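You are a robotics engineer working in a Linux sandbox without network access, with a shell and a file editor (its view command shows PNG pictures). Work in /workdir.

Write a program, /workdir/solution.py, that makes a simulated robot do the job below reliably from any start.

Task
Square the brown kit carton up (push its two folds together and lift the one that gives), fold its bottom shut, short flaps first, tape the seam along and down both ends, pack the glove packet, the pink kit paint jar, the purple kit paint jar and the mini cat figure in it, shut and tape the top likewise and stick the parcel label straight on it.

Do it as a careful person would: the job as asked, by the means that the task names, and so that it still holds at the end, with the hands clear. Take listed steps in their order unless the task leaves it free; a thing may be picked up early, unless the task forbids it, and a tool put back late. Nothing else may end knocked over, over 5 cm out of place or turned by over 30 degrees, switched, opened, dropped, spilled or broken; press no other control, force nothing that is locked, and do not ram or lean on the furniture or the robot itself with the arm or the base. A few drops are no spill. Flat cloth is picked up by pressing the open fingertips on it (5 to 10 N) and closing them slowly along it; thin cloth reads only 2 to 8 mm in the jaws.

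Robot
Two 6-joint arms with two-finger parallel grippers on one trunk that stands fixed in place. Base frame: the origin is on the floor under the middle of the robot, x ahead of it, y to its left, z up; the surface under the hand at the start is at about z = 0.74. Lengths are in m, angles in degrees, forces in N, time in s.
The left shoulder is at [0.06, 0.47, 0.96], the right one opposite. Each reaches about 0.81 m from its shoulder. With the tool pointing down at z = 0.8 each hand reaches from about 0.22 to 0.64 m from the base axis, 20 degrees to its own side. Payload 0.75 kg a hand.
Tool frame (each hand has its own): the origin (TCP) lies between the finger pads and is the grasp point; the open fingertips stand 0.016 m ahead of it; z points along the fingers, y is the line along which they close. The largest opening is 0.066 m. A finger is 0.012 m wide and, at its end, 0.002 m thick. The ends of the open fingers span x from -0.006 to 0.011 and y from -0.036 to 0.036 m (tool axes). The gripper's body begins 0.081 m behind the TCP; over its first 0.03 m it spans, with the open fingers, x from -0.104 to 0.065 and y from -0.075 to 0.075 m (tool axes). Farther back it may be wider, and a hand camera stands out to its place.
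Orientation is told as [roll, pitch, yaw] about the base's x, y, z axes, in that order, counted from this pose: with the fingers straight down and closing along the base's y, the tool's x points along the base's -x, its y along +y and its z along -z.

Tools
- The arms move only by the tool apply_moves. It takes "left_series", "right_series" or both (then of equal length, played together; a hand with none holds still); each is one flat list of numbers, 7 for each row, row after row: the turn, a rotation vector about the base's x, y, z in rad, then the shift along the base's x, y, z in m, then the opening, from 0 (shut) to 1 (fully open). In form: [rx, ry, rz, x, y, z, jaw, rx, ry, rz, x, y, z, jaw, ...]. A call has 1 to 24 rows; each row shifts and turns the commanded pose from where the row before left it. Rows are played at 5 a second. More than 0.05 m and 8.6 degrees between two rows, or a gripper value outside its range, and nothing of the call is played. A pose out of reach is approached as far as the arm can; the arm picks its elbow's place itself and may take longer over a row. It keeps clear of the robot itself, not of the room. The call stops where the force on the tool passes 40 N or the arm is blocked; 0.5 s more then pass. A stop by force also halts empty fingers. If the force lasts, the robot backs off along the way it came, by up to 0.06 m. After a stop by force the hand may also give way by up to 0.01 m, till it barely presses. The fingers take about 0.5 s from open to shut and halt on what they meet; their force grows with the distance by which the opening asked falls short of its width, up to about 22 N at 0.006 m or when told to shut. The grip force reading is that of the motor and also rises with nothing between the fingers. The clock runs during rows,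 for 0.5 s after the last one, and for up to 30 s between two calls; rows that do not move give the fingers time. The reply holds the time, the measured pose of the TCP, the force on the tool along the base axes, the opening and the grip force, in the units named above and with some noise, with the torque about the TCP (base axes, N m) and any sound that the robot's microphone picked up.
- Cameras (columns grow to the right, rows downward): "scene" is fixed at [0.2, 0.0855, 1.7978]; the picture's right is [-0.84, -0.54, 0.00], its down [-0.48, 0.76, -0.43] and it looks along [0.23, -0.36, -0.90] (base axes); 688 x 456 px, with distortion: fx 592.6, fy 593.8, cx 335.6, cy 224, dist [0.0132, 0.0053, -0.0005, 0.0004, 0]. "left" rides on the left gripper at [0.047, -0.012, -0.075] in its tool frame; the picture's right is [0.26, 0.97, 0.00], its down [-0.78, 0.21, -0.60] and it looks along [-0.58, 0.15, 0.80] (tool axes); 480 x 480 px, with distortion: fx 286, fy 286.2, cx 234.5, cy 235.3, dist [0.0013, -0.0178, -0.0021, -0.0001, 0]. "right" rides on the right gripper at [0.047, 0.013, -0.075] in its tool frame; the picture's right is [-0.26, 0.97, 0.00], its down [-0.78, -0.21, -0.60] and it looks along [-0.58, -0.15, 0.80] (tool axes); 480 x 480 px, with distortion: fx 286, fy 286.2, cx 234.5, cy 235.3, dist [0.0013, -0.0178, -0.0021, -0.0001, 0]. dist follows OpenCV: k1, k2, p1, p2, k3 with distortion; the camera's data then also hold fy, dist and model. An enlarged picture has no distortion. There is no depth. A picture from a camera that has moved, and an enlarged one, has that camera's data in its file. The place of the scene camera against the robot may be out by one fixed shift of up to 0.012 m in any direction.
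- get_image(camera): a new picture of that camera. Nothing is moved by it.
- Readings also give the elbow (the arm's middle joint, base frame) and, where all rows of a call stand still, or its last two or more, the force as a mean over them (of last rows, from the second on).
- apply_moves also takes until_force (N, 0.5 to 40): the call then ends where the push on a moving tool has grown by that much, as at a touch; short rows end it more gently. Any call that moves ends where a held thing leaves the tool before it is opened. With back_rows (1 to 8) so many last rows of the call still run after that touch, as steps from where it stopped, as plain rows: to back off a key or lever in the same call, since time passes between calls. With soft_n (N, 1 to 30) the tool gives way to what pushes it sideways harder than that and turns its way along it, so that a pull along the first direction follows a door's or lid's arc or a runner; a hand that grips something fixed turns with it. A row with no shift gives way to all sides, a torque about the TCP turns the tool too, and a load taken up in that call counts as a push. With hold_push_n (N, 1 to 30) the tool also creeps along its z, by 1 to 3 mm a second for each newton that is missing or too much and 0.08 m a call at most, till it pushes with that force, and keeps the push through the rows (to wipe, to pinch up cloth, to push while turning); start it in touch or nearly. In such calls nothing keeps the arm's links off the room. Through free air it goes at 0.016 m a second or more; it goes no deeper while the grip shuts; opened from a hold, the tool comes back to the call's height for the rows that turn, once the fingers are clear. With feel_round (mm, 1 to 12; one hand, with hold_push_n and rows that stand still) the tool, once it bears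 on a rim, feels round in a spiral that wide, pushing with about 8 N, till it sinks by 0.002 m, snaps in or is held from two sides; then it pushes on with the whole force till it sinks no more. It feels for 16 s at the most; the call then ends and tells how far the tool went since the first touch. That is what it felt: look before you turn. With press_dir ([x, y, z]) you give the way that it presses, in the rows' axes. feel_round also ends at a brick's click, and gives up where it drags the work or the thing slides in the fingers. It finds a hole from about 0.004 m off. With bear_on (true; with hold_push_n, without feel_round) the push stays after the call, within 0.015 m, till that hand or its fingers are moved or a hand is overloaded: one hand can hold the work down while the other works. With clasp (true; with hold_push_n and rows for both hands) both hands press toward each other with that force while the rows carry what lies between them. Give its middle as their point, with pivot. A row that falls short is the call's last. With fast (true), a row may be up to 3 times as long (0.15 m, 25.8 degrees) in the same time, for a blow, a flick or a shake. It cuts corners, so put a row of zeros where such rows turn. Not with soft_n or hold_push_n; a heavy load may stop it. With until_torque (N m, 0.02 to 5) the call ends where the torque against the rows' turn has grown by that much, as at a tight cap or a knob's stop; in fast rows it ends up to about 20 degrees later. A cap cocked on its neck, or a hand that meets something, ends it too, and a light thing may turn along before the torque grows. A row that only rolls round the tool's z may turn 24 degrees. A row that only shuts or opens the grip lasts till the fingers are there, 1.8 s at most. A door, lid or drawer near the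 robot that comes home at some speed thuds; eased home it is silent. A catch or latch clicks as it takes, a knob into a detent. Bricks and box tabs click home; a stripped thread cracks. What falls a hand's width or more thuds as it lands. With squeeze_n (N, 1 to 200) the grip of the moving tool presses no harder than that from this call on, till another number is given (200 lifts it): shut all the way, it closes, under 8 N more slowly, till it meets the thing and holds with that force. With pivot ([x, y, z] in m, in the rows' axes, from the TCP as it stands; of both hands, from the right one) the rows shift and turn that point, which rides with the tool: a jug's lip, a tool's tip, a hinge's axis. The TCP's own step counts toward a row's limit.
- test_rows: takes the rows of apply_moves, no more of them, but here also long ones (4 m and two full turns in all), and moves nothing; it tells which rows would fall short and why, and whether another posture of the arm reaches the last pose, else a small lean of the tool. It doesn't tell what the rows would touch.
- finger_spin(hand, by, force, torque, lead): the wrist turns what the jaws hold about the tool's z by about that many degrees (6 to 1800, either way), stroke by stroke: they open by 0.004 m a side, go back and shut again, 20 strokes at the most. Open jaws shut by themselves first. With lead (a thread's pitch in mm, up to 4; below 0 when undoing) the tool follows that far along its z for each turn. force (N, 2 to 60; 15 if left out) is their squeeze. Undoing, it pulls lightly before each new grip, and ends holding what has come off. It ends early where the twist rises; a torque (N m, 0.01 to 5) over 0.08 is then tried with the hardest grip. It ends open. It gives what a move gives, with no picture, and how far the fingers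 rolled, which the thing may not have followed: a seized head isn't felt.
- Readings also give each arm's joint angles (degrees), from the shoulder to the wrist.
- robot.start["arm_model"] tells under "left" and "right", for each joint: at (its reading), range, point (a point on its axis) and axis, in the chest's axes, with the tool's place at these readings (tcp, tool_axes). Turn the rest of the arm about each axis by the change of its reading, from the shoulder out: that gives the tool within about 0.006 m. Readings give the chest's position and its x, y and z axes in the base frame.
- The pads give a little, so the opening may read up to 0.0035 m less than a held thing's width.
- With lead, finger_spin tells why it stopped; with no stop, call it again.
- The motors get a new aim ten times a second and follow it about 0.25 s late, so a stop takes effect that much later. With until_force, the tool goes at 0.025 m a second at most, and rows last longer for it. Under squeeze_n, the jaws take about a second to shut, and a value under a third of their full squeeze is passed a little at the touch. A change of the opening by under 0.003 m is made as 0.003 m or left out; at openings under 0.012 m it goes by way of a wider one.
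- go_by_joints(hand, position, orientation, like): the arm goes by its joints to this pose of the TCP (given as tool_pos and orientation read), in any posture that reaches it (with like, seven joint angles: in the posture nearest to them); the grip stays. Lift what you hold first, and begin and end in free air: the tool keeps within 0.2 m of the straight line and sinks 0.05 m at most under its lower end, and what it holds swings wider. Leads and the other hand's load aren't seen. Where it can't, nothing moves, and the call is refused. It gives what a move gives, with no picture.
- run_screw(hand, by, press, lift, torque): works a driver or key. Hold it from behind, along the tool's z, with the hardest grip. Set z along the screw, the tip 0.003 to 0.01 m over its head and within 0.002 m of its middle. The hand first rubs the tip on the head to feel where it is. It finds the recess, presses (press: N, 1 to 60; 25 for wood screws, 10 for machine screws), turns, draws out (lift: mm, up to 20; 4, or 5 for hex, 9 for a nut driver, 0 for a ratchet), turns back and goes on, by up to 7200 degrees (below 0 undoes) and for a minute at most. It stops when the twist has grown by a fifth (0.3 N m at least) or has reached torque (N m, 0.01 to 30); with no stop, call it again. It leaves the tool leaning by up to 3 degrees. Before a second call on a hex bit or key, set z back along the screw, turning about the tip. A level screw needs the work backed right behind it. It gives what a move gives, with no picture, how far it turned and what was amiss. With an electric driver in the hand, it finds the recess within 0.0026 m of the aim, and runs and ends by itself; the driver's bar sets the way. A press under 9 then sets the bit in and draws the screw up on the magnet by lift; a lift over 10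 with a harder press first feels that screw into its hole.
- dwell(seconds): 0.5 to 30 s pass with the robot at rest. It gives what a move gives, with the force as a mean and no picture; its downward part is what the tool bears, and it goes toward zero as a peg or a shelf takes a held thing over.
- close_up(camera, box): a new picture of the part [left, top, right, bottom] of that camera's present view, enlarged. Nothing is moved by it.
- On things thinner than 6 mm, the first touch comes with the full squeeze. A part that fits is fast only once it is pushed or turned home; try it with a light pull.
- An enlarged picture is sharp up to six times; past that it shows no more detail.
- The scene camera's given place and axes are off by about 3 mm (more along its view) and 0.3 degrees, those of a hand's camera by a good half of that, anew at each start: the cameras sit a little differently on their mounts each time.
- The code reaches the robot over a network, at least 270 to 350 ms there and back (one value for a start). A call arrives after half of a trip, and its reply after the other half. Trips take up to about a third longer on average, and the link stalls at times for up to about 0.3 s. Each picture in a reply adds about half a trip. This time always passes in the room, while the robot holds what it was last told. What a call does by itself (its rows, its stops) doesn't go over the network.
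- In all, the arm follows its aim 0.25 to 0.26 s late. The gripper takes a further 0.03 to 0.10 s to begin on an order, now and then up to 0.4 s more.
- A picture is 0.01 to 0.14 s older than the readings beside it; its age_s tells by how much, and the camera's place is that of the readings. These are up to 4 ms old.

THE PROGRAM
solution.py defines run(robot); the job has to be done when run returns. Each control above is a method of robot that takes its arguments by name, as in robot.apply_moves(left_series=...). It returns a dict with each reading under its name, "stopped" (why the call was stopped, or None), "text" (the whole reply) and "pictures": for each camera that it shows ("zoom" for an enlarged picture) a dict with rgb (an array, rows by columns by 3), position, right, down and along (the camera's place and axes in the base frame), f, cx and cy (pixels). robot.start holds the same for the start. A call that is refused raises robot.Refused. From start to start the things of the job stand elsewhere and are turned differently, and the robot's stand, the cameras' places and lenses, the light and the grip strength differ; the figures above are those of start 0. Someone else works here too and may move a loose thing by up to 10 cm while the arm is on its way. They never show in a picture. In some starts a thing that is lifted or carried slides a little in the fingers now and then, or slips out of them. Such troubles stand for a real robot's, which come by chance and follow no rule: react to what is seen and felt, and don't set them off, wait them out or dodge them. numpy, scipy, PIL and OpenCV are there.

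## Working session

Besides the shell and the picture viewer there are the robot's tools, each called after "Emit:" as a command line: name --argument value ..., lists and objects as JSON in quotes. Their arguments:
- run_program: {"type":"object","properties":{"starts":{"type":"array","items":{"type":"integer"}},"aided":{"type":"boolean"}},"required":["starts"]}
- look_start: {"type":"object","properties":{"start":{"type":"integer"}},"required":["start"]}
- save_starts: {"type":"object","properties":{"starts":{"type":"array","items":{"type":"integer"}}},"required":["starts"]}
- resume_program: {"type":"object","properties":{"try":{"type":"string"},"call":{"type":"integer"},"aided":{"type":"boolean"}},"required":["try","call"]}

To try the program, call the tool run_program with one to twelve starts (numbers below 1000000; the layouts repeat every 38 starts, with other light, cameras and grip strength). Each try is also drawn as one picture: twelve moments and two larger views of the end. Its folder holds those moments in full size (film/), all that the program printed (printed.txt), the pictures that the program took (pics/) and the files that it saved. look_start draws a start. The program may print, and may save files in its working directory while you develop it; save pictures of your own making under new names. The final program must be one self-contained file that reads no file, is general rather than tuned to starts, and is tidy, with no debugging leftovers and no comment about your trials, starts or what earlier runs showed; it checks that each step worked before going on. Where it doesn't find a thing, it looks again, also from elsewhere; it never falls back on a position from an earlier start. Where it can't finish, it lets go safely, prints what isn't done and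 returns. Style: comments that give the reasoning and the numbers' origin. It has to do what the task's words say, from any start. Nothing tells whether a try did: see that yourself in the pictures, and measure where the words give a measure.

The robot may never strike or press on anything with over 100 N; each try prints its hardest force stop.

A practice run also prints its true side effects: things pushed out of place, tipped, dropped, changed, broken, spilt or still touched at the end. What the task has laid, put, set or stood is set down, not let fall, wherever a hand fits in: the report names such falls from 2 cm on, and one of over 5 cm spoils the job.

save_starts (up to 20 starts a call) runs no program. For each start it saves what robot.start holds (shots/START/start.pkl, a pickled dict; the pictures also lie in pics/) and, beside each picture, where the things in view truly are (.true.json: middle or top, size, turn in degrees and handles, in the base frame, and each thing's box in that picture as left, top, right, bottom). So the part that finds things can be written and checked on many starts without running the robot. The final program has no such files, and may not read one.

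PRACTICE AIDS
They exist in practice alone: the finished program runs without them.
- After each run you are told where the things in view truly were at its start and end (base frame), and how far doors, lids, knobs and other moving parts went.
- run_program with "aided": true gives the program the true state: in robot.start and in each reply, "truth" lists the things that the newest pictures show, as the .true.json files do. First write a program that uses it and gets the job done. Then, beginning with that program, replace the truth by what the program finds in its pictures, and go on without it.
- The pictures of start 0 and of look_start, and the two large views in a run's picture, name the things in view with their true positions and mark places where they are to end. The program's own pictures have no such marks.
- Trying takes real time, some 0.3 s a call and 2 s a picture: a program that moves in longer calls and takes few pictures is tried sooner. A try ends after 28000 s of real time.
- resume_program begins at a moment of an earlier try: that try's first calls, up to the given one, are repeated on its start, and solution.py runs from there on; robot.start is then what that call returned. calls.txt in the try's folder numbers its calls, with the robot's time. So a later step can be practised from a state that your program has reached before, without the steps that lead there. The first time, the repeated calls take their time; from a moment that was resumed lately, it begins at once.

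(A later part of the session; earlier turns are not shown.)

View /workdir/v/a.png

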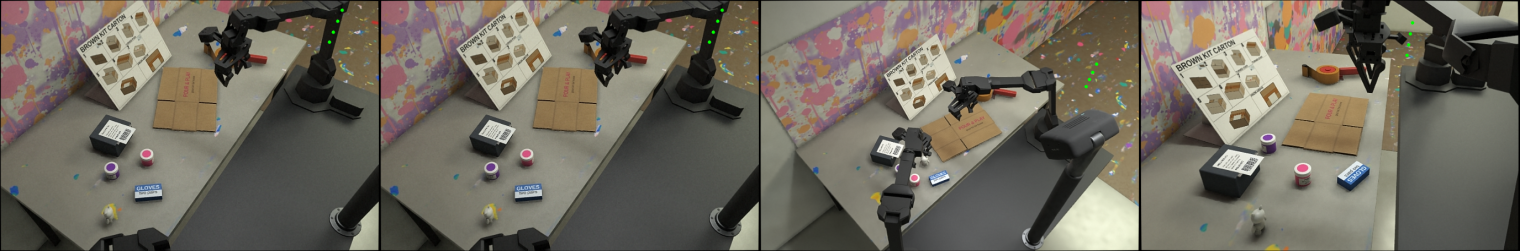

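```bash
cd /workdir && wc -l src/*.py && cat src/e_eyes.py
```

```text
   279 src/a_geom.py
   298 src/b_motion.py
   287 src/c_vision.py
    88 src/d_carton.py
   323 src/e_eyes.py
   135 src/f_sight.py
   239 src/g_fold.py
   186 src/h_pack.py
   301 src/i_tape.py
   251 src/j_open.py
   286 src/k_job.py
   180 src/x_dev.py
  2853 total
# ---------------------------------------------------------------- finding things

PACKET, PINK, PURPLE, CAT = 'glove packet', 'pink jar', 'purple jar', 'cat figure'
FEEDER, EMPTY, GUN, LEAFLET = 'label feeder', 'empty feeder', 'tape gun', 'leaflet'
SIZES = {PACKET: (0.09, 0.048, 0.026), PINK: (0.048, 0.048, 0.05), PURPLE: (0.048, 0.048, 0.05), CAT: (0.048, 0.031, 0.077),
         FEEDER: (0.12, 0.145, 0.077), EMPTY: (0.12, 0.145, 0.077), GUN: (0.31, 0.13, 0.06), LEAFLET: (0.1, 0.43, 0.29)}
# Where these boxes lie in their things' frames, if not at the origin. The leaflet leans back.
MIDDLES = {FEEDER: pose((0, 0.014, -0.0375)), EMPTY: pose((0, 0.014, -0.0375)), GUN: pose((-0.035, -0.009, 0)),
           LEAFLET: pose((0.087, 0, 0.125), rot(Y, 15))}
JAR = [(1, ring(0, 0.0158, 0.025)), (-0.8, ring(0.0162, 0.022, 0.025))]
# For each thing: the height of its frame, the turns to try, and its pattern, measured in close-ups.
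# The feeder's frame is that of the label, which juts out toward -y. The gun's is its roll's,
# and the leaflet's is in the middle of its foot.
LOOKS = {
    PINK: (0.025, [0], [('pink', *patch) for patch in JAR]),
    PURPLE: (0.025, [0], [('purple', *patch) for patch in JAR]),
    PACKET: (0.013, range(0, 360, 10), [('blue', 0.8, border(-0.045, 0.045, 0, 0.024, 0.013, -0.004, 0.002)),
                                        ('blue', -0.6, border(-0.045, 0.045, -0.024, 0, 0.013, -0.004, 0.002)),
                                        ('light', 0.5, border(-0.045, 0.045, -0.024, 0, 0.013, -0.004, 0.002)),
                                        ('light', -0.5, border(-0.045, 0.045, -0.024, 0, 0.013, 0.004, 0.002))]),
    FEEDER: (0.075, range(0, 360, 6), [('light', 1, border(-0.038, 0.038, -0.057, 0.057, 0, -0.005, 0.0025)),
                                       ('light', -0.7, border(-0.038, 0.038, -0.057, 0.057, 0, 0.005, 0.0025)),
                                       ('light', -0.3, rectangle(-0.055, 0.055, 0.06, 0.08, 0, 0.005))]),
    EMPTY: (0.075, np.arange(-42, 43, 6), [('dark', weight, border(-0.06, 0.06, -0.0325, 0.0855, z, width))
                                           for weight, z, width in ((0.7, 0, -0.006), (0.3, -0.075, -0.006), (-0.5, 0, 0.006))]),
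    GUN: (0.029, range(0, 360, 5), [('red', 0.4, ring(0.026, 0.037, 0.025, 0.003)), ('orange', 0.3, ring(0.039, 0.05, 0.025, 0.003)),
                                    ('red', 0.4, rectangle(-0.185, -0.07, -0.034, -0.015, 0)),
                                    ('red', -0.2, rectangle(-0.185, -0.07, -0.054, -0.036, 0)),
                                    ('red', -0.2, rectangle(-0.185, -0.07, -0.013, 0.005, 0))]),
    LEAFLET: (0, range(-20, 21, 2), [('white', 1, rectangle(0.002, 0.014, -0.21, 0.21, 0.003, 0.006)),
                                     ('white', -1, rectangle(-0.014, -0.002, -0.21, 0.21, 0, 0.006))])}
# A gun that has fallen may stand on its roller, on its roll, or lie upside down: how it is then turned, and
# the height of its frame. Points inside its handle, its roll and its loose tape show from any side.
RING = np.array([[cos(a), sin(a), 0] for a in range(0, 360, 12)])
GUN_RESTS = [(rot(Y, -6.4) @ rot(X, 90), 0.059), (rot(Y, -19) @ rot(X, -90), 0.05), (rot(X, 180), 0.027)]
GUN_CORE = [('red', weight, np.vstack([(x, -0.0235, 0) + radius * RING[::3, ::-1] for x in np.linspace(-0.18, -0.07, 20)]))
            for weight, radius in ((0.5, 0.009), (-0.4, 0.025))] + [
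    ('orange', 0.3, 0.046 * RING),
    ('orange', 0.3, np.vstack([np.linspace((0.07, -0.003, z), (0.11, -0.055, z), 20) for z in (-0.015, 0, 0.015)]))]
# The cat is as grey as the table and shows only by its shape, here in mm: head, body, muzzle,
# ears, arms and legs.
CAT_PARTS = np.array([[(0, 1.5, 17), (18, 14.7, 14.5)], [(0, 0.5, -9), (13.5, 12.5, 14)], [(0, -11.5, 14), (6, 5, 4)]]
                     + [[(sign * x, 0.5, z), half] for sign in (-1, 1) for x, z, half in (
                         (11.5, 34, (5, 3, 7)), (16.5, -10.5, (6, 5, 10)), (8, -27.5, (5, 8, 10.5)))]) / 1000
CAT_RESTS = [np.eye(3), rot(X, -90)]  # on its feet or on its back; on its face it looks much the same
# The scores from which a match is believed, about midway between true and false ones.
SURE = {PINK: 0.5, PURPLE: 0.5, PACKET: 0.33, FEEDER: 0.4, EMPTY: 0.33, GUN: 0.33, CAT: 0.35, LEAFLET: 0.2}
# Each hand looks from these places (x, y, height) at these spots on the table, with its wrist
# rolled by so much. They differ in all the joints, so that each joint's error shows, and
# between them they see each spot from about three sides.
SURVEY = {'left': [((0.20, 0.20, 1.14), (0.36, 0.35), 60), ((0.44, 0.45, 1.13), (0.44, 0.25), -60),
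                   ((0.32, 0.45, 1.14), (0.36, 0.25), -60), ((0.27, 0.27, 1.10), (0.42, 0.28), 0),
                   ((0.36, 0.27, 1.09), (0.54, 0.14), 60), ((0.45, 0.17, 1.04), (0.47, -0.12), 60),
                   ((0.42, 0.07, 1.08), (0.52, -0.12), 120), ((0.30, 0.03, 1.02), (0.42, -0.22), -120),
                   ((0.26, 0.12, 1.08), (0.42, -0.04), 0)],
          'right': [((0.30, -0.52, 1.09), (0.47, -0.60), 0), ((0.44, -0.46, 1.06), (0.46, -0.62), 120),
                    ((0.47, -0.42, 1.05), (0.45, -0.20), 60), ((0.42, -0.14, 1.07), (0.52, 0.0), -120),
                    ((0.29, -0.12, 1.05), (0.45, -0.25), 120), ((0.27, -0.33, 1.10), (0.44, -0.22), 0)]}


def box_points(size):
    x, y, z = np.asarray(size) / 2
    return solid((-z, -x, x, -y, y), (z, -x, x, -y, y), 0.012)


def standing(x, y, z, yaw):
    return pose((x, y, z), rot(Z, yaw))


def toppled(frame):
    return bool(frame[2, 2] < 0.5)


class Eyes(Body):
    def __init__(self, robot):
        super().__init__(robot)
        self.box = None
        self.places = {}  # the frames of the loose things on the table
        self.confirmed = self.front = self.left_edge = None
        self.overhead = View(robot.start['pictures']['scene'])
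        self.overhead_fix = np.eye(4)
        self.mounts = {side: inv(arm.read_pose) @ camera_pose(robot.start['pictures'][side])
                       for side, arm in self.arms.items()}
        self.mount_fix = dict.fromkeys(HANDS, np.eye(4))
        self.homes = {side: self.choose_home(side) for side in HANDS}

    def choose_home(self, side):
        """Where the scene camera looks over an arm, that arm waits turned outward. If the camera is so
        low that the elbow still hides the carton, the right arm also stretches out."""
        work = np.array(list(product(np.arange(0.26, 0.6, 0.05), np.arange(-0.28, 0.06, 0.05), (TABLE, 0.98))))
        sight = np.linspace(work, self.overhead.T[:3, 3], 50)

        def hidden(T):
            gaps = np.minimum(cKDTree(at(T, hand_points(side, OPENING))).query(sight)[0],
                              cKDTree(link_points(side, ik(side, T))).query(sight)[0] - LINK_RADIUS)
            return np.clip(0.025 - gaps.min(0), 0, 0.04).mean()

        turns = (0, 25, 50, 75, 100) if side == 'left' else (0, -25, -50, -75)
        home = min((turned(HOME[side], Z, turn, SHOULDER[side]) for turn in turns), key=hidden)
        stretched = turned(shifted(HOME[side], 0.26 * X), Z, -85, SHOULDER[side]) if side == 'right' else home
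        return stretched if hidden(stretched) < hidden(home) - 0.004 else home

    def things(self, without=()):
        return [(frame @ MIDDLES.get(name, np.eye(4)), SIZES[name]) for name, frame in self.places.items() if name not in without]

    def around(self, without=()):
        """The things on the table and the carton as boxes, less the named things and flaps."""
        return self.things(without) + (self.box.parts(without) if self.box else [])

    def aim_camera(self, side, eye, target, roll):
        """The tool's pose for a look at the target, which is kept above the fingers in the picture."""
        along = unit(np.subtract(target, eye))
        outward = unit((np.asarray(eye) - SHOULDER[side]) * vec(1, 1, 0))
        right = unit(np.cross(rot(along, roll) @ (outward + Z), along))
        axes = rot(right, -16) @ np.column_stack([right, np.cross(along, right), along])
        return pose(eye, axes) @ inv(self.mounts[side])

    def view(self, picture, side=None):
        """A picture with its camera's corrected pose, and with the robot masked out."""
        view = View(picture)
        if side:
            q = ik(side, view.given @ inv(self.mounts[side]))
            view.side, view.q = side, self.arms[side].q if q is None else q
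        self.place_camera(view)
        for arm in self.arms.values():
            if arm.side == side:
                for finger in finger_points(arm.width):
                    view.hide(at(arm.true_pose(view.q), finger), 8)
            else:
                view.hide_balls(at(arm.tcp, hand_points(arm.side, arm.width)[::3]), 0.016)
                view.hide_balls(np.vstack([link_points(arm.side, arm.q + arm.zero), SHOULDER[arm.side] - 0.06 * Z]), 0.055)
        view.balance()
        return view

    def place_camera(self, view):
        side = view.side
        view.T = (self.arms[side].true_pose(view.q) @ self.mounts[side] @ self.mount_fix[side] if side
                  else self.overhead_fix @ view.given)

    def look(self, camera):
        return self.view(self.call('get_image', camera=camera)['pictures'][camera], camera if camera in HANDS else None)

    def look_down(self, middle, radius):
        """An enlarged part of the scene camera's picture."""
        half = self.overhead.K[0, 0] * radius / norm(middle - self.overhead.T[:3, 3]) * vec(1.3, 1)
        last = np.subtract(self.overhead.free.shape[::-1], 1)
        corners = np.clip(np.clip(self.overhead.pixels(middle), 0, last) + [-half, half], 0, last)
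        return self.view(self.call('close_up', camera='scene', box=corners.astype(int).ravel().tolist())['pictures']['zoom'])

    def go_home(self, *sides):
        for side in sides:
            if norm(self.arms[side].goal - self.homes[side]) > 0.001:
                self.travel(side, self.homes[side], self.around())
            if self.arms[side].lost:
                self.jump(side, self.arms[side].aim)

    def look_round(self, side, stations):
        """Views from those of these stations that the hand has room for."""
        views = []
        self.go_home(OTHER[side])
        for eye, target, roll in stations:
            T = self.aim_camera(side, eye, (*target, TABLE), roll)
            if self.rate(side, [[T]], self.around(), OPENING)[0] > 0.012:
                self.travel(side, T, self.around(), OPENING)
                views.append(self.look(side))
        return views

    def look_everywhere(self):
        views = [self.look('scene'), self.look_down(vec(0.45, -0.23, TABLE), 0.25), self.look_down(vec(0.45, 0.17, 0.77), 0.22)]
        views += [view for side in HANDS for view in self.look_round(side, SURVEY[side])]
        self.go_home(*HANDS)
        return views

    def find_edges(self, views):
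        """The table's front and left edges: where the plan of it gets darker along its whole length."""
        light, points = plan(views, 'light', TABLE), grid(TABLE)
        xs, ys = points[:, 0, 0], points[0, :, 1]
        rise = np.median((np.roll(light, -1, 0) - np.roll(light, 1, 0))[:, (ys > -0.7) & (ys < 0.3)], 1)
        fall = np.median((np.roll(light, 1, 1) - np.roll(light, -1, 1))[(xs > 0.35) & (xs < 0.7)], 0)
        self.front = xs[np.argmax(rise * (xs > 0.16) * (xs < 0.33))]
        fall[-1] = 0.05  # where no edge shows, the table goes on beyond the plan
        self.left_edge = ys[np.argmax(fall * (ys > 0.3))]

    def match(self, name, views, near=vec(0.45, 0, 0), radius=1.0, decoys=(), fallen=(False,)):
        """The score and the frame of a thing's best match within that distance from a point;
        fallen tells whether it is sought as it should stand, toppled, or both."""
        points = grid(TABLE + 0.03)
        away = lambda point: np.linalg.norm((points - point)[..., :2], axis=-1)
        x, y = points[..., 0], points[..., 1]
        allowed = (away(near) < radius) & (x > self.front + 0.02) & (y < self.left_edge - 0.015)
        allowed &= x > 0.58 if name == LEAFLET else x < 0.7
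        for decoy in decoys:
            allowed &= away(decoy) > 0.03
        if name == CAT:
            return self.match_cat(views, near, radius, allowed, [CAT_RESTS[rest] for rest in fallen])
        height, yaws, pattern = LOOKS[name]
        if name == EMPTY:  # it looks alike from all four sides
            yaws = yaws + heading(self.places[name][:3, 0])
        matches, looks = [], [(np.eye(3), height, pattern)] + [(*rest, GUN_CORE) for rest in GUN_RESTS if name == GUN and any(fallen)]
        for R, height, pattern in looks:
            pattern = [(colour, weight, points @ R.T) for colour, weight, points in pattern]
            score = lambda T: likeness(views, pattern, T)[0]
            frame = refine(score, search(views, pattern, TABLE + height, yaws, allowed), 3 * (len(yaws) > 1))
            matches.append((score(frame), frame @ pose(R=R)))
        return max(matches, key=lambda match: match[0])

    def match_cat(self, views, near, radius, allowed, rests):
        """Drawing the cat is slow, so it is only tried where something grey stands up from the table."""
        def vacant(points):
            return np.min([(np.abs(at(inv(T), points)) - np.divide(size, 2))[..., :2].max(-1) for T, size in self.around([CAT])], 0) > 0.008

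        points, matches = grid(TABLE + 0.03), [(0, pose(near))]
        allowed = allowed & vacant(points)
        for R in rests:
            parts = np.stack([CAT_PARTS[:, 0] @ R.T, np.abs(CAT_PARTS[:, 1] @ R.T)], 1)
            half = np.abs(R[2]) @ SIZES[CAT] / 2
            relief = (np.prod([plan(views, 'relief', TABLE + k * half) for k in (0.8, 1.17, 1.55)], 0) ** (1 / 3) + 1e-6) * allowed
            peaks = np.argwhere((relief == ndimage.maximum_filter(relief, 9)) & allowed)
            spots = [(points[i, j], relief[i, j] / relief.max()) for i, j in peaks] if radius > 0.03 else [(near, 1)]
            for spot, share in sorted(spots, key=lambda spot: -spot[1])[:4]:
                score, frame = match_figure(views, parts, vec(*spot[:2], TABLE + half), range(0, 360, 15), 0.032 if toppled(R) else 0.02)
                matches.append((score * (1 + share) * (1 + vacant(frame[:3, 3])) / 4, frame @ pose(R=R)))
        return max(matches, key=lambda match: match[0])

    def survey(self):
        """Finds everything, and with it the errors of the arms and cameras."""
        for side in HANDS + HANDS:  # one hand may be in the other's way at first
            if norm(self.arms[side].goal[:3, 3] - self.homes[side][:3, 3]) > 0.001:
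                self.jump(side, ik(side, self.homes[side]))
        self.go_home(*HANDS)
        for _ in range(3):
            views = self.look_everywhere()
            # Only the scene camera is well placed as yet, so its wide picture counts four times.
            flat = search(views[:1] * 3 + views, FLAT, TABLE, range(-150, -29, 5), grid(0)[..., 0] < 0.66)
            if self.calibrate(views[1:], flat):
                break
        else:
            raise Trouble('the flat carton is not to be seen')
        self.place_camera(views[0])
        self.find_edges(views)
        for name in (LEAFLET, FEEDER, GUN, PINK, PURPLE, PACKET, CAT):
            score, self.places[name] = self.match(name, views)
            if score < SURE[name]:
                self.find_again(name)

    def look_closer(self, name, near):
        """Matches a thing in views from round that point. The other hand helps where the nearer one lacks room."""
        views = [self.look_down(near, 0.15)]
        for side in sorted(HANDS, key=lambda side: norm(near - SHOULDER[side])):
            back = unit((SHOULDER[side] - near) * vec(1, 1, 0))
            far = max(0.07, norm(near - SHOULDER[side]) - 0.58)
            for out, aside in ((far, 45), (far + 0.09, 45), (far + 0.16, 20)):
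                if len(views) < 4 and out < 0.33:
                    views += self.look_round(side, [((*(near + out * rot(Z, turn) @ back)[:2], 1.05), near[:2], turn) for turn in (-aside, aside)])
        self.go_home(*HANDS)
        return self.match(name, views, near, 0.14 + 0.06 * (name == GUN), fallen=(False, True))

    def find_again(self, name):
        """Looks for a thing from several sides near its last place, and then all over the table."""
        self.go_home(*HANDS)
        matches, views = [self.look_closer(name, self.places[name][:3, 3])], []
        while matches[-1][0] < SURE[name] and len(matches) < 4:
            views = views or self.look_everywhere()
            guess = self.match(name, views, decoys=[frame[:3, 3] for _, frame in matches], fallen=(False, True))[1]
            matches.append(self.look_closer(name, guess[:3, 3]))
        score, self.places[name] = max(matches, key=lambda match: match[0] * (1.3 if match is matches[0] else 1))
        if score < 0.5 * SURE[name]:
            raise Trouble(f'the {name} is not to be seen')

    def check_place(self, side, name):
        """Looks at a thing from the hand just over it, or else from the scene camera. Gives the move
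        from its supposed place to its true one, or None if the way to it has to be planned anew."""
        old = self.places[name]
        view = self.look(side) if side else self.look_down(old[:3, 3], 0.17)
        # Someone may have moved it by 10 cm. One picture doesn't do to find the cat that far off.
        score, frame = max((self.match(name, [view], old[:3, 3], radius, fallen=[toppled(old)])
                            for radius in (0.02, 0.11)[:2 - (name == CAT)]), key=lambda match: match[0])
        behind_arm = not side and likeness([view], LOOKS[name][2][:1], old)[1] < 0.5
        if score >= SURE[name] and not behind_arm:
            self.places[name] = slid(old, (*(frame - old)[:2, 3], wrap(heading(frame[:3, 0]) - heading(old[:3, 0]), 180)))
        elif old is not self.confirmed:
            self.find_again(name)
            if norm((self.places[name] - old)[:2, 3]) < 0.01:  # it is there, but shows badly from above
                self.confirmed = self.places[name]
            return None
        return self.places[name] @ inv(old) if norm((self.places[name] - old)[:2, 3]) < 0.025 else None

    def calibrate(self, views, first):
        """Fits the errors of the arms and cameras, so that all views agree on the flat carton's
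        edges. The spreads are those that the robot's description gives, in degrees and mm."""
        arm_spread = [0.7, 0.4, 0.4, 2.5, 1.5, 2.5] + [3] * 3 + [0.15] * 3 + [1.5] * 3 + [0.2] * 3
        spread = vec(30, 30, 10, *[8] * 3, *[0.3] * 3, *arm_spread * 2)
        edges, self.box = flat_edges(), Tube(first)

        def adopt(p):
            self.box.frame = slid(first, p[:3] * (0.001, 0.001, 1))
            self.overhead_fix = nudge(p[3:9], self.overhead.given[:3, 3])
            for (side, arm), (zero, base, mount) in zip(self.arms.items(), p[9:].reshape(2, 3, 6)):
                arm.zero, arm.base, self.mount_fix[side] = zero, nudge(base, SHOULDER[side]), nudge(mount)
            for view in views:
                self.place_camera(view)

        def misses(p):
            adopt(p)
            points = at(self.box.frame, edges[:, 0])
            return [((view.pixels(points[found]) - pixels[found]) * normals[found]).sum(1)
                    for view, (found, pixels, normals) in zip(views, steps)]

        def costs(p):
            # Edges that were mistaken for others weigh little; neighbours share their errors.
            miss, scale = np.concatenate(misses(p)), reach / 5
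            return np.r_[np.sign(miss) * scale * np.sqrt(np.log1p((miss / scale) ** 2)) / 2, p / spread]

        p = np.zeros(len(spread))
        images = [tint(view, 'brown') * np.exp(np.minimum(view.colours[..., 0], 0)) for view in views]
        for reach in (40, 25, 12, 5, 3):
            adopt(p)
            steps = [find_steps(view, image, at(self.box.frame, edges), reach, 0.15) for view, image in zip(views, images)]
            p = least_squares(costs, p, x_scale=spread, max_nfev=6).x
        good = [(view.side, (np.abs(miss) < 1).sum()) for view, miss in zip(views, misses(p))]
        return all(sum(count for other, count in good if other == side) > 100 for side in HANDS)
```

```bash
cd /workdir && cat src/f_sight.py
```

```text
# ---------------------------------------------------------------- seeing the carton
# The carton's model is fitted to the scene camera's picture: coarsely by the brown area that
# it covers, and finely by the steps in colour along those of its edges that are in sight.

CORNERS = np.array(list(product((-0.5, 0.5), repeat=3)))
# Points along the twelve edges of a box, in shares of its size.
RIMS = np.array([[np.roll((share, *ends), axis) for share in np.linspace(-0.5, 0.5, 13)]
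                 for axis in range(3) for ends in product((-0.5, 0.5), repeat=2)])


def varied(box, p):
    """The carton slid by p[:3], and with p[3:] added to its angles."""
    if isinstance(box, Tube):  # the upper wall, which shows best, stays where it is
        angle = float(np.clip(box.angle + p[3], 2, 135))
        return Tube(slid(box.frame, p) @ pose(X * WIDTH * (cos(box.angle) - cos(angle))), angle)
    other = Box(slid(box.frame, p), box.skew + p[3])
    for name, more in zip(SIDES, p[4:]):
        # A long flap springs back to 62 degrees outward at the most. An upright short one may be
        # seen edge on, and must not be fitted to other edges.
        limits = (-62, 90) if name in LONG else (-12, 12) if abs(box.flaps[name]) < 15 else (-90, 110)
        other.flaps[name] = float(np.clip(box.flaps[name] + more, *limits))
    return other


class Sight:
    """A picture made ready for that. plain marks where nothing but the carton can be brown."""

    def __init__(self, view, plain):
        self.view = view
        brown = tint(view, 'brown')
        # Glare on the tape, the print and what is packed leave holes in the brown; deep shade tells nothing.
        whole = ndimage.binary_fill_holes(ndimage.binary_closing(brown * plain > 0.4, iterations=4))
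        cover = (brown - 0.5) * view.free
        cover *= np.where(cover > 0, 0.25 + 0.75 * plain, (1 - 0.8 * whole) * np.clip((view.light + 1.4) / 0.7, 0, 1))
        self.cover = cv2.resize(cover, None, fx=0.25, fy=0.25, interpolation=cv2.INTER_AREA)
        self.whole = self.cover[self.cover > 0.2].sum() + 100
        slopes = np.gradient(cv2.GaussianBlur(view.colours * vec(1, 1.5, 1.5), (0, 0), 0.7), axis=(0, 1))
        step = np.square(slopes).sum((0, -1)) * np.exp(np.minimum(view.light, 0))  # the dark is grainier
        self.steps = np.float32((step / (step + 0.04 ** 2) - 0.25) * cv2.erode(view.free, np.ones((7, 7))))

    def area(self, box):
        mask = np.zeros(self.cover.shape, np.uint8)
        floor = [(box.frame @ pose(-HEIGHT * Z), (LENGTH, WIDTH, 0))] if abs(box.frame[2, 3] - UPRIGHT) < 0.02 else []
        for T, size in box.parts() + floor:
            hull = cv2.convexHull(np.round(4 * self.view.pixels(at(T, CORNERS * size)) - 6).astype(np.int32))
            cv2.fillConvexPoly(mask, hull, 1, shift=4)
        return (self.cover * mask).sum() / self.whole

    def lines(self, parts):
        """The pieces of the boards' edges that no board hides, as pairs of pixels."""
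        points = np.vstack([at(T, RIMS[np.repeat(size, 4) > 0.01] * size) for T, size in parts])
        seen = np.ones(points.shape[:2], bool)
        for T, size in parts:
            start, way = (points - T[:3, 3]) @ T[:3, :3], (self.view.T[:3, 3] - points) @ T[:3, :3] + 1e-9
            half = (np.asarray(size) / 2 - 0.0003) * np.sign(way)
            seen &= np.maximum(((-half - start) / way).max(-1), 0) > ((half - start) / way).min(-1)
        change = np.diff(np.pad(seen, ((0, 0), (1, 1))).astype(int))
        pixels = self.view.pixels(points)
        return np.stack([pixels[change[:, :-1] > 0], pixels[change[:, 1:] < 0]], 1)

    def edges(self, parts):
        # The lines are drawn, so that edges that fall together count only once.
        mask = cv2.polylines(np.zeros(self.steps.shape, np.uint8), list(np.round(16 * self.lines(parts)).astype(np.int32)), False, 255, 2, cv2.LINE_AA, 4)
        return cv2.multiply(self.steps, mask, dtype=cv2.CV_32F).sum() / 255 / self.view.scale / 3

    def score(self, box):
        return 2 * self.area(box) + self.edges(box.parts())

    def believes(self, box):
        """On a pale table true fits show 0.6 for the edges, or 0.9 with open flaps; false ones 0.3 less.
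        The label and glare may leave little that is brown, which clear edges make up for."""
        plain = isinstance(box, Tube) or min(box.flaps[name] for name in LONG) > 75
        area, edges = self.area(box), self.edges(box.parts()) - (0.38 if plain else 0.62)
        return area > 0.2 and edges > 0 or area > 0 and edges > 0.35

    def fit(self, guesses, swings):
        """The best carton near any of these guesses; swings gives the angles to try for some flaps.
        A short flap that is folded hardly shows against the inside, and is left as it is."""
        def merit(box):  # seen face on, a flap looks alike over 20 degrees; it then keeps its angle
            return self.score(box) - sum(min(0.004 * abs(box.flaps[name] - flaps[name]), 0.05) for name in flaps if name in LONG)

        flaps = getattr(guesses[0], 'flaps', {})
        free = [1] * 4 + [name in swings or abs(angle) < 15 or name in LONG and angle < 85 for name, angle in flaps.items()]
        steps, spread = vec(0.003, 0.003, 1.5, 2, 4, 4, 4, 4)[:len(free)][np.flatnonzero(free)], np.eye(len(free))[np.flatnonzero(free)]
        best = lambda boxes: max(boxes, key=merit)
        slide = lambda box, p: varied(box, np.r_[p, np.zeros(len(free) - 3)])
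        guesses = guesses + [slide(box, climb(lambda p: self.area(slide(box, p)), (0.024, 0.024, 8), 4)) for box in guesses]
        guesses = [best(slide(box, (x, y, 0)) for x, y in product(np.arange(-0.018, 0.019, 0.006), repeat=2)) for box in guesses]
        box = best([slide(box, climb(lambda p: self.score(slide(box, p)), (0.004, 0.004, 3), 2)) for box in guesses])
        for scale in (1, 0.4):
            if isinstance(box, Tube):
                box = best(varied(box, (0, 0, 0, more)) for more in range(-30, 31, 2))
            elif max(box.flaps[name] for name in LONG) < 30:  # a short flap that was missed still stands
                for name in SHORT.values():
                    missed = varied(box, [0] * 4 + [(other == name) * -box.flaps[name] for other in SIDES])
                    box = missed if self.score(missed) > self.score(box) + 0.15 else box
            for name, angles in swings.items():
                box = best(varied(box, [0] * 4 + [(other == name) * (angle - box.flaps[name]) for other in SIDES]) for angle in angles)
            box = varied(box, climb(lambda p: merit(varied(box, p @ spread)), steps * scale, 3) @ spread)
        return box


class Watcher(Eyes):
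    def sight(self, view):
        plain = copy(view)
        x, y, _ = view.on_level(np.dstack(np.meshgrid(*map(np.arange, view.free.shape[::-1]))), TABLE).transpose(2, 0, 1)
        plain.free = np.float32((x > self.front + 0.008) & (y < self.left_edge))
        for T, size in self.things():
            plain.hide(at(T, CORNERS * size), 3)
        return Sight(view, plain.free)

    def find_box(self, **swings):
        """Finds the carton near its supposed place; it looks wider if that fails, and again if it
        has moved far. swings gives the angles at which the flaps that were just folded may stand."""
        self.go_home(*HANDS)
        wider, tube = 0, isinstance(self.box, Tube)
        for _ in range(5):
            middle = at(self.box.frame, (0.15, 0, 0.03) if tube else 0 * X)
            view = self.look_down(middle, (0.27 if tube else 0.22) + 0.1 * wider)
            sight, guesses = self.sight(view), [self.box]
            if tube:
                yaws = heading(self.box.frame[:3, 0]) + np.arange(-75, 76, 5)
                flat = search([view], FLAT, TABLE, yaws, np.linalg.norm(grid(TABLE) - self.box.frame[:3, 3], axis=-1) < 0.35)
                guesses = [Tube(self.box.frame, angle) for angle in (88, 45, 2)] + [Tube(flat)]
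            if wider:
                guesses += [varied(guesses[0], (0, 0, turn, 0, 0, 0, 0, 0)) for turn in (-50, -25, 25, 50)]
            box = sight.fit(guesses, swings)
            if not sight.believes(box):
                wider += 1
                continue
            old, self.box, self.overview = self.box, box, view
            if not wider and norm((box.frame - old.frame)[:3, 3]) < 0.06:
                return
            wider = 0
        raise Trouble('the carton is not to be seen as it should stand')
```

```bash
cd /workdir && cat src/d_carton.py && grep -n "overview" src/*.py && cat src/k_job.py
```

```text
# ---------------------------------------------------------------- the carton
# Sizes between the creases, which lie on the inner faces of the board.

LENGTH, WIDTH, HEIGHT, FLAP, BOARD = 0.22, 0.15, 0.102, 0.076, 0.0035
SIDES = {'near': (X, LENGTH, WIDTH), 'far': (-X, LENGTH, WIDTH), 'left': (-Y, WIDTH, LENGTH), 'right': (Y, WIDTH, LENGTH)}

# The rim's height when the carton stands on its unfolded top flaps, and on its shut bottom.
UPSIDE_DOWN, UPRIGHT = TABLE + 0.177, TABLE + HEIGHT + BOARD

# The flat carton's frame lies on the table in the middle of the fold that gives way last, with x
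# toward the other fold and y toward the top flaps. Its outline was fitted to close-ups.
FLAT_LENGTH, FLAT_HALF, FLAT_TOP = LENGTH + WIDTH, 0.1265, 0.0122
FLAT = [('brown', 0.5, rectangle(0.02, FLAT_LENGTH - 0.02, -0.105, 0.105, 0.01, 0.02)),
        ('brown', 0.5, border(0.002, FLAT_LENGTH - 0.002, -0.125, 0.125, 0.01, -0.012, 0.006)),
        ('brown', -0.6, border(0.002, FLAT_LENGTH - 0.002, -0.125, 0.125, 0.01, 0.012, 0.006))]


def flat_edges():
    """The edges of the four uppermost flaps; those on the short wall slope up to the slot."""
    edges = []
    for sign in (-1, 1):
        for x0, x1, half, z0, z1 in ((0.0033, WIDTH - 0.0033, 0.123, 0.007, FLAT_TOP),
                                     (WIDTH + 0.0033, FLAT_LENGTH - 0.0033, FLAT_HALF, FLAT_TOP, FLAT_TOP)):
            corners = [vec(x, sign * y, z) for x, y, z in ((x1, 0.057, z1), (x1, half, z1), (x0, half, z0), (x0, 0.057, z0))]
            corners = corners[::sign]
            edges += zip(corners, corners[1:])
    return edge_points(edges)


class Tube:
    """The carton as it lies in the flat one's frame, with its short walls raised by an angle."""

    names = 'under', 'upper', 'lifted', 'following'

    def __init__(self, frame, angle=2.0):
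        self.frame, self.angle = frame, angle

    def on_wall(self, angle, radius, along):
        """A point on the outside of the short wall that is lifted."""
        return at(self.frame, vec(LENGTH, along, BOARD) + rot(Y, -angle) @ vec(radius, 0, -BOARD))

    def as_box(self):
        """The same carton with its bottom flaps, which point toward -y, taken as the upper ones."""
        middle = vec(LENGTH / 2, FLAP - FLAT_HALF, BOARD) + rot(Y, -self.angle)[:, 0] * WIDTH / 2
        return Box(self.frame @ pose(middle, np.column_stack([-X, -Z, -Y])), 90 - self.angle)

    def parts(self, without=()):
        """The walls, each with its flaps, as boxes."""
        raised, foot = rot(Y, -self.angle), BOARD * Z
        walls = ((foot, np.eye(3), LENGTH, -1), (foot + WIDTH * raised[:, 0], np.eye(3), LENGTH, 1),
                 (foot + LENGTH * X, raised, WIDTH, -1), (foot, raised, WIDTH, 1))
        return [(self.frame @ pose(start + R @ vec(span / 2, 0, out * BOARD / 2), R), (span, 2 * FLAT_HALF, BOARD))
                for name, (start, R, span, out) in zip(self.names, walls) if name not in without]


class Box:
    """The carton as it stands. Its frame lies in the middle between the creases of the long
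    upper flaps; x runs along the seam, from the far end to the near one, and z is up."""

    def __init__(self, frame, skew=0.0):
        self.frame, self.skew = frame, skew  # skew: by how much the short walls are turned off square
        self.flaps = dict.fromkeys(SIDES, 0.0)  # 0 is upright, 90 is shut

    def hinge(self, name, angle):
        """A flap's frame: x along its crease, y out of its outer face, z to its free edge."""
        out, span, _ = SIDES[name]
        slanted = rot(Z, -self.skew) @ out
        # The short flaps are creased one board lower, so that the long ones lie on them.
        middle, out = (out * span / 2 - Z * BOARD, slanted) if span == LENGTH else (slanted * span / 2, out)
        along = np.cross(out, Z)
        return self.frame @ pose(middle, rot(along, angle) @ np.column_stack([along, out, Z]))

    def on_flap(self, name, angle, radius, along=0.0, off=0.0):
        return at(self.hinge(name, angle), (along, BOARD + off, radius))

    def parts(self, without=()):
        """The walls and flaps as boxes, for the check of room."""
        boxes = []
        for name, (_, _, breadth) in SIDES.items():
            crease = self.hinge(name, 0)
            height = (crease[2, 3] if self.frame[2, 2] > 0.9 else UPSIDE_DOWN) - TABLE
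            boxes.append((crease @ pose((0, BOARD / 2, -height / 2)), (breadth, BOARD, height)))
            if name not in without:
                middle = pose((0, BOARD / 2, FLAP / 2))
                boxes.append((self.hinge(name, self.flaps[name]) @ middle, (breadth - 2 * BOARD, BOARD, FLAP)))
        return boxes


src/f_sight.py:131:            old, self.box, self.overview = self.box, box, view
src/i_tape.py:290:            colours, seen = self.overview.look_up(self.overview.colours, at(self.box.frame, np.array(points)))
src/i_tape.py:293:        sight, ajar = self.sight(self.overview), copy(self.box)
src/k_job.py:251:        score, label = self.find_label(self.overview, LABEL, spot)
src/x_dev.py:61:        pickle.dump(freeze({k:v for k,v in s.__dict__.items() if k not in ('robot','left','right','last','verbose','cheat','overview')}),open(f'ck_{name}.pkl','wb')); open('cks.txt','a').write(f'{name} {s.n} {s.t:.0f}\n')
# ---------------------------------------------------------------- the job
# The gun reaches both ends and the seam only with the carton near one place and heading. It is
# turned over where both hands meet its long walls head on, and packed where the left hand
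# comes down into it upright.

TAPING = (0.36, -0.115, 125)
CLASP = 0.078  # how far below the shut bottom the hands hold the carton: level with its weight
LABEL_LENGTH, LABEL_SPOT = 0.114, vec(0, -0.032, BOARD)  # beside the seam, as the leaflet shows

# The label as it is held over its spot: it hangs by 35 degrees, but for the third that follows the fingers.
LABEL = LOOKS[FEEDER][2][:2]
HANGING = pose(LABEL_SPOT + vec(-0.0125, 0, 0.074), rot(Y, -35) @ rot(Z, 90))
BENT_LABEL = [(colour, weight, points + np.outer(0.21 * np.minimum(points[:, 1] + 0.019, 0), Z)) for colour, weight, points in LABEL]


class Job(Opener):
    label_hold, label_fix = None, np.eye(4)

    def short_shut(self, *names, spare=0):
        """The long flaps jam on short ones that rest at 86 degrees or less."""
        return min(self.box.flaps[name] for name in names) > 88 + spare

    def begin_bottom(self):
        if isinstance(self.box, Tube):
            self.stand_up(self.work_place(UPSIDE_DOWN)[1])
        else:
            self.pinch('right', 'left')
        if self.box.flaps['near'] < 30:
            # Pushed next to the wall that is held, the first flap squares the carton instead of shearing it.
            self.box.frame = self.box.frame @ pose(-X * sin(self.box.skew) * WIDTH / 2)
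            self.box.skew = 0
            # The held flap is bent outward, or the short one would jam on it as the carton gives.
            self.move({'right': self.box.hinge('left', -8) @ inv(self.box.hinge('left', self.box.flaps['left'])) @ self.right.goal})
            self.box.flaps['left'] = -8
            self.fold('left', 'near', [0, 15, 30, 45, 60, 75, 90, 100], 0.063, (15, 5), -0.055 * Y)
        self.fold_short('left', 'near', 162, -0.03 * Y)
        self.let_go('right')
        self.box.flaps['left'] = 0

    def shut_bottom(self):
        def far():
            self.pinch('left', 'right', leans=(-24, -12, -34))
            self.fold_short('right', 'far', 157)
            self.let_go('left')

        # The first flap comes back up by 10 degrees when the second one is pressed in.
        self.insist(self.begin_bottom, lambda: isinstance(self.box, Box) and self.short_shut('near', spare=8), 'a short bottom flap does not stay shut')
        self.insist(far, lambda: self.short_shut('far'), 'a short bottom flap does not stay shut')

    def station(self, z):
        """The place for taping, as near the middle as the things on the table let the carton turn."""
        x, ring = max(TAPING[0], self.front + 0.09), 0.142 * RING
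        places = [standing(x - nearer, TAPING[1] - aside, z, TAPING[2]) for aside in (0, 0.015, 0.03, 0.05) for nearer in (0, 0.015)]
        return max(places, key=lambda K: min(gap(ring + (*K[:2, 3], TABLE + 0.03), self.things()), 0.01))

    def tape_end(self, station, within):
        def step():
            self.place_box(station, within=within)
            self.take_gun()
            self.tape()
            laid.append(True)
            self.return_gun()

        laid = []
        self.insist(step, lambda: laid and self.seam_taped(), 'the tape does not hold', 4)
        if self.gun_home is not None:  # it has slipped on its way back, and may not be needed again
            with suppress(Trouble):
                self.move_gun(self.gun_home)

    def seal(self):
        """The gun only works up the end that is far from the left arm. So the carton is turned
        round after one strip, and a second one laps over the first."""
        station = self.station(self.box.frame[2, 3])
        self.insist(lambda: (self.place_box(station), self.fold_long()), lambda: min(self.box.flaps[name] for name in LONG) > 37,
                    'the long flaps do not fold', **dict.fromkeys(LONG, range(-62, 80, 4)))
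        self.tape_end(station, 0.04)  # it is hard to slide exactly while its flaps stand ajar
        self.box.frame = self.box.frame @ pose(R=rot(Z, 180))
        self.tape_end(station, 0.02)

    def clasp(self, side, frame, pitch, off):
        """The open tool with its fingertips on a long wall; frame lies between the two hands."""
        out = SIDES[side][0]
        return frame @ fingers(out * (WIDTH / 2 + BOARD + off), -out * cos(pitch) - Z * sin(pitch), X if side == 'left' else -X)

    def flip_stations(self, frame):
        """The frames between the hands as the carton goes over, each with the fingers' pitch. They
        always point down by 12 degrees at the table, to keep the hands off it, and never by more."""
        start = frame @ pose(-CLASP * Z)
        (x, y), yaw = frame[:2, 3], heading(frame[:3, 0])
        middle = standing(x + 0.02, y, 0.92, yaw)
        end = standing(x + 0.01, y, UPRIGHT - HEIGHT + CLASP + 0.008, yaw) @ pose(R=rot(Y, 180))
        rolls = [(middle @ pose(R=rot(Y, roll)), 12 * cos(roll)) for roll in range(0, 181, 15)]
        return [(start, 12), (shifted(start, 0.02 * Z), 12)] + rolls + [(end, -12)]

    def approach(self, side, frame):
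        return [self.clasp(side, frame @ pose((rise - CLASP) * Z), 12, 0.02) for rise in (0.07, 0)]

    def flip_room(self, frame):
        stations = self.flip_stations(frame)
        paths = {side: self.approach(side, frame) + [self.clasp(side, *station, 0) for station in stations[3::3]]
                 + [self.clasp(side, *stations[-1], 0.03)] for side in HANDS}
        return min(self.rate(side, [path], self.things(), 0.06)[0] for side, path in paths.items())

    def swivel(self):
        def step():
            places = [standing(x, y, UPSIDE_DOWN, yaw) for yaw in (178, 190) for x in (0.38, 0.36, 0.34) for y in (-0.12, -0.14)]
            if max(map(self.flip_room, places)) < 0.008:
                self.park_gun()
            self.slide_box(max(places, key=lambda K: min(self.flip_room(K), 0.015)))

        self.insist(step, lambda: abs(wrap(heading(self.box.frame[:3, 0]) - 184)) < 16 and self.flip_room(self.box.frame) > 0.004,
                    'there is no room to turn the carton over', 5)

    def flip(self):
        stations = self.flip_stations(self.box.frame)
        for side in HANDS:
            self.travel(side, self.approach(side, self.box.frame)[0], self.around(), 0.06)
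        self.move({side: self.approach(side, self.box.frame)[1] for side in HANDS})
        self.settle(*HANDS)
        self.move({side: self.clasp(side, *stations[0], -0.009) for side in HANDS}, speed=0.04)
        self.move({side: [self.clasp(side, *station, -0.009) for station in stations[1:]] for side in HANDS}, speed=0.08, turn=25)
        self.lower(HANDS, 2.5, 0.02)
        self.move({side: self.clasp(side, shifted(stations[-1][0], -0.006 * Z), -12, 0.03) for side in HANDS}, speed=0.04)
        self.box = Box(standing(*stations[-1][0][:2, 3], UPRIGHT, heading(self.box.frame[:3, 0])))
        self.find_box()

    def fill(self):
        self.insist(self.splay, lambda: max(self.box.flaps[name] for name in LONG) < -35, 'the long flaps do not hang outward',
                    **dict.fromkeys(LONG, range(-60, 5, 4)))
        taping = self.station(UPRIGHT)
        self.place_box(taping, self.work_place(UPRIGHT)[1])
        self.pack()
        self.place_box(taping)

    def shut_top(self):
        def step():
            self.pinch('left', 'left')
            for name in ('far', 'near'):
                if not self.short_shut(name):
                    self.fold_short('right', name, 152)
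            self.let_go('left')

        self.insist(step, lambda: self.short_shut('far', 'near'), 'a short top flap does not stay shut')

    def on_label(self, frame, tilt, sign, aside, hanging):
        """The left tool on the free end of a label that runs along the frame's y. A hanging label
        follows the pads, so the fingers are then turned aside within their plane."""
        T = frame @ fingers(0 * X, Y * cos(tilt) - Z * sin(tilt), sign * Z)
        return turned(T, sign * T[:3, 1] if hanging else Z, aside, frame[:3, 3])

    def take_label(self):
        """Peels the label off by the end that juts out, and holds it over the carton."""
        def path(*way):
            T = self.on_label(self.places[FEEDER] @ pose((0, 0.016 - LABEL_LENGTH / 2, 0)), *way, False)
            peeled = shifted(T, 0.06 * (Z - self.places[FEEDER][:3, 1]))
            return [shifted(peeled, 0.08 * Z), peeled, shifted(T, -0.045 * T[:3, 2]), T]

        def can_lay(way):  # also if the label should turn in the fingers
            self.label_hold = way[1:]
            return all(self.can_lay(pose(R=rot(Z, turn))) for turn in (-5, 5, 0))

        for attempt in range(5):
            groups = [list(filter(can_lay, product((20, 30), (1, -1), [aside]))) for aside in (0, -20, 20, -40, 40, -60)]
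            if not attempt and max(self.rate('left', [path(*way) for way in group], self.around([FEEDER]), 0.025)[0] for group in groups) < 0.004:
                self.place_box(self.station(UPRIGHT), within=0.012)
                continue
            way = self.prefer('left', path, groups, self.around([FEEDER]), 0.025)
            self.travel('left', path(*way)[2], self.around(), 0.025)
            if self.check_place(None, FEEDER) is None:
                continue
            lifted, peeled, before, grip = path(*way)
            self.move({'left': before})
            self.settle('left')
            self.descend('left', grip, 0.04)
            self.grip('left', 0, rest=3, squeeze_n=200)
            self.move({'left': peeled}, speed=0.04)
            self.move({'left': lifted})
            self.label_hold = way[1:]
            self.left.load = at(inv(self.laying(32, 20, up=0.04)) @ self.box.frame @ HANGING, rectangle(-0.04, 0.04, -0.06, 0.06, 0, 0.012))
            self.travel('left', self.laying(32, 20, up=0.04), self.around())
            feeder = self.places[FEEDER][:3, 3]
            if self.match(FEEDER, [self.look_down(feeder, 0.13)], feeder, 0.02)[0] < SURE[FEEDER]:
                self.places[EMPTY] = self.places.pop(FEEDER)
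                return
            self.left.load = np.zeros((0, 3))
        raise Trouble('the label does not come off its feeder')

    def laying(self, angle, tilt, radius=0.096, up=0.0, back=0.0):
        """The left tool with the label rising at that angle from where its far end belongs."""
        tip = LABEL_SPOT + vec(radius * cos(angle) + back - LABEL_LENGTH / 2, 0, radius * sin(angle) + 0.003 + up)
        return self.on_label(self.box.frame @ self.label_fix @ standing(*tip, 90), tilt, *self.label_hold, True)

    def can_lay(self, fix):
        """Adopts this correction of the hand's poses over the carton, and tells whether they are reached."""
        self.label_fix = fix
        poses = [self.laying(32, 20, up=0.04), self.laying(1, 26), self.laying(1, 26, up=0.03, back=0.09)]
        return self.rate('left', [poses], self.things())[0] > 0.002

    def find_label(self, view, pattern, near):
        score = lambda T: likeness([view], pattern, T)[0]
        offsets = product(*[np.arange(-0.018, 0.019, 0.006)] * 2, range(-20, 21, 4))
        guesses = sorted((slid(near, p) for p in offsets), key=score)[-3:]
        label = max((refine(score, guess, 3) for guess in guesses), key=score)
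        return score(label), label

    def aim_label(self):
        """The label may have turned in the fingers, and the carton may have been moved."""
        for _ in range(3):
            self.settle('left')
            view, frame, fix = self.look_down(self.box.frame[:3, 3], 0.22), self.box.frame, self.label_fix
            score, label = self.find_label(view, BENT_LABEL, frame @ HANGING)
            sight = self.sight(view)
            box = sight.fit([self.box], {})
            if sight.believes(box) and sight.score(box) > sight.score(self.box) + 0.3:
                self.box = box
            if score > 0.35:  # its place along the carton hardly matters, and depends on how it hangs
                miss = inv(HANGING) @ inv(frame) @ label
                label = frame @ HANGING @ pose(miss[:3, 3] * X, miss[:3, :3])
                wanted = HANGING @ inv(label) @ frame @ fix
                any(self.can_lay(between(fix, wanted, share)) for share in (1, 0.6, 0.3, 0))
            T = self.laying(32, 20, up=0.04)
            if norm((T - self.left.goal)[:3, 3]) < 0.003 and norm(turn_between(T, self.left.goal)) < 0.025:
                return
            self.travel('left', T, self.around())

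    def stick_label(self):
        """The label hangs by 35 degrees, so its far end touches first and it is laid down about that.
        The right hand holds it while the left one draws its finger from the glue, and presses it on."""
        def dab(lean, aside, turn, x, rise):
            return self.box.frame @ fingers(LABEL_SPOT + vec(x, 0, rise), -(Z + Y * tan(lean) - X * tan(aside)), rot(Z, turn) @ X)

        self.aim_label()
        self.settle('left')
        self.left.load = np.zeros((0, 3))
        self.move({'left': [self.laying(*step) for step in ((32, 20, 0.094), (20, 22, 0.095), (10, 24), (1, 26))]}, speed=0.035)
        way = self.best('right', lambda *way: [dab(*way, -0.02, 0.04), dab(*way, -0.02, 0.015)],
                        product((10, 25, 35), (0, 15, 30), range(0, 360, 45)), self.around(LONG))
        self.travel('right', dab(*way, -0.02, 0.03), self.around(), 0)
        self.settle('right')
        self.move({'right': dab(*way, -0.02, -0.008)}, speed=0.04)
        self.grip('left', 0.012, rest=2)
        self.move({'left': [self.laying(1, 26, up=0.007, back=back) for back in (0.012, 0.03)]}, speed=0.02)
        self.move({'left': self.laying(1, 26, up=0.03, back=0.09)})
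        presses = [(x, rise) for x in (0.015, 0.045, -0.045) for rise in (0.015, -0.008, 0.015)]
        self.move({'right': [dab(*way, *spot) for spot in [(-0.02, 0.015)] + presses + [(-0.045, 0.05)]]}, speed=0.04)
        self.find_box()
        self.check_label()

    def check_label(self):
        spot = self.box.frame @ standing(*LABEL_SPOT, 90)
        score, label = self.find_label(self.overview, LABEL, spot)
        if score < 0.25 or abs(wrap(heading(label[:3, 0]) - heading(spot[:3, 0]))) > 6:
            raise Trouble('the label is not seen to lie straight on the carton')

    def give_up(self):
        """Sets down what the hands hold and takes them out of the way, as far as that can be done."""
        def set_down():
            for side, arm in self.arms.items():
                if len(arm.load) and (side == 'left' or self.gun_home is None):
                    self.lower([side], 2, 0.25)
                    self.release(side, OPENING)

        for step in (set_down, self.withdraw, self.put_back, lambda: self.go_home(*HANDS)):
            with suppress(Exception):
                step()


def run(robot):
    job = Job(robot)
    stages = [('finding the things', [job.survey]),
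              ('squaring the carton up', [job.make_room, job.square_up]),
              ('folding its bottom shut', [job.shut_bottom]),
              ('taping the bottom', [job.seal]),
              ('packing the four things', [job.swivel, job.flip, job.fill]),
              ('shutting and taping the top', [job.shut_top, job.seal]),
              ('sticking the label on straight', [job.take_label, job.stick_label]),
              ('putting back what was moved aside', [job.put_back])]
    for done, (_, steps) in enumerate(stages):
        try:
            for step in steps:
                step()
        except Exception as trouble:  # whatever the cause, the hands have to let go
            job.give_up()
            print(f"Stopped: {trouble}. Not done: {', '.join(name for name, _ in stages[done:])}.")
            return
    print('The carton is packed, taped and labelled.')
```

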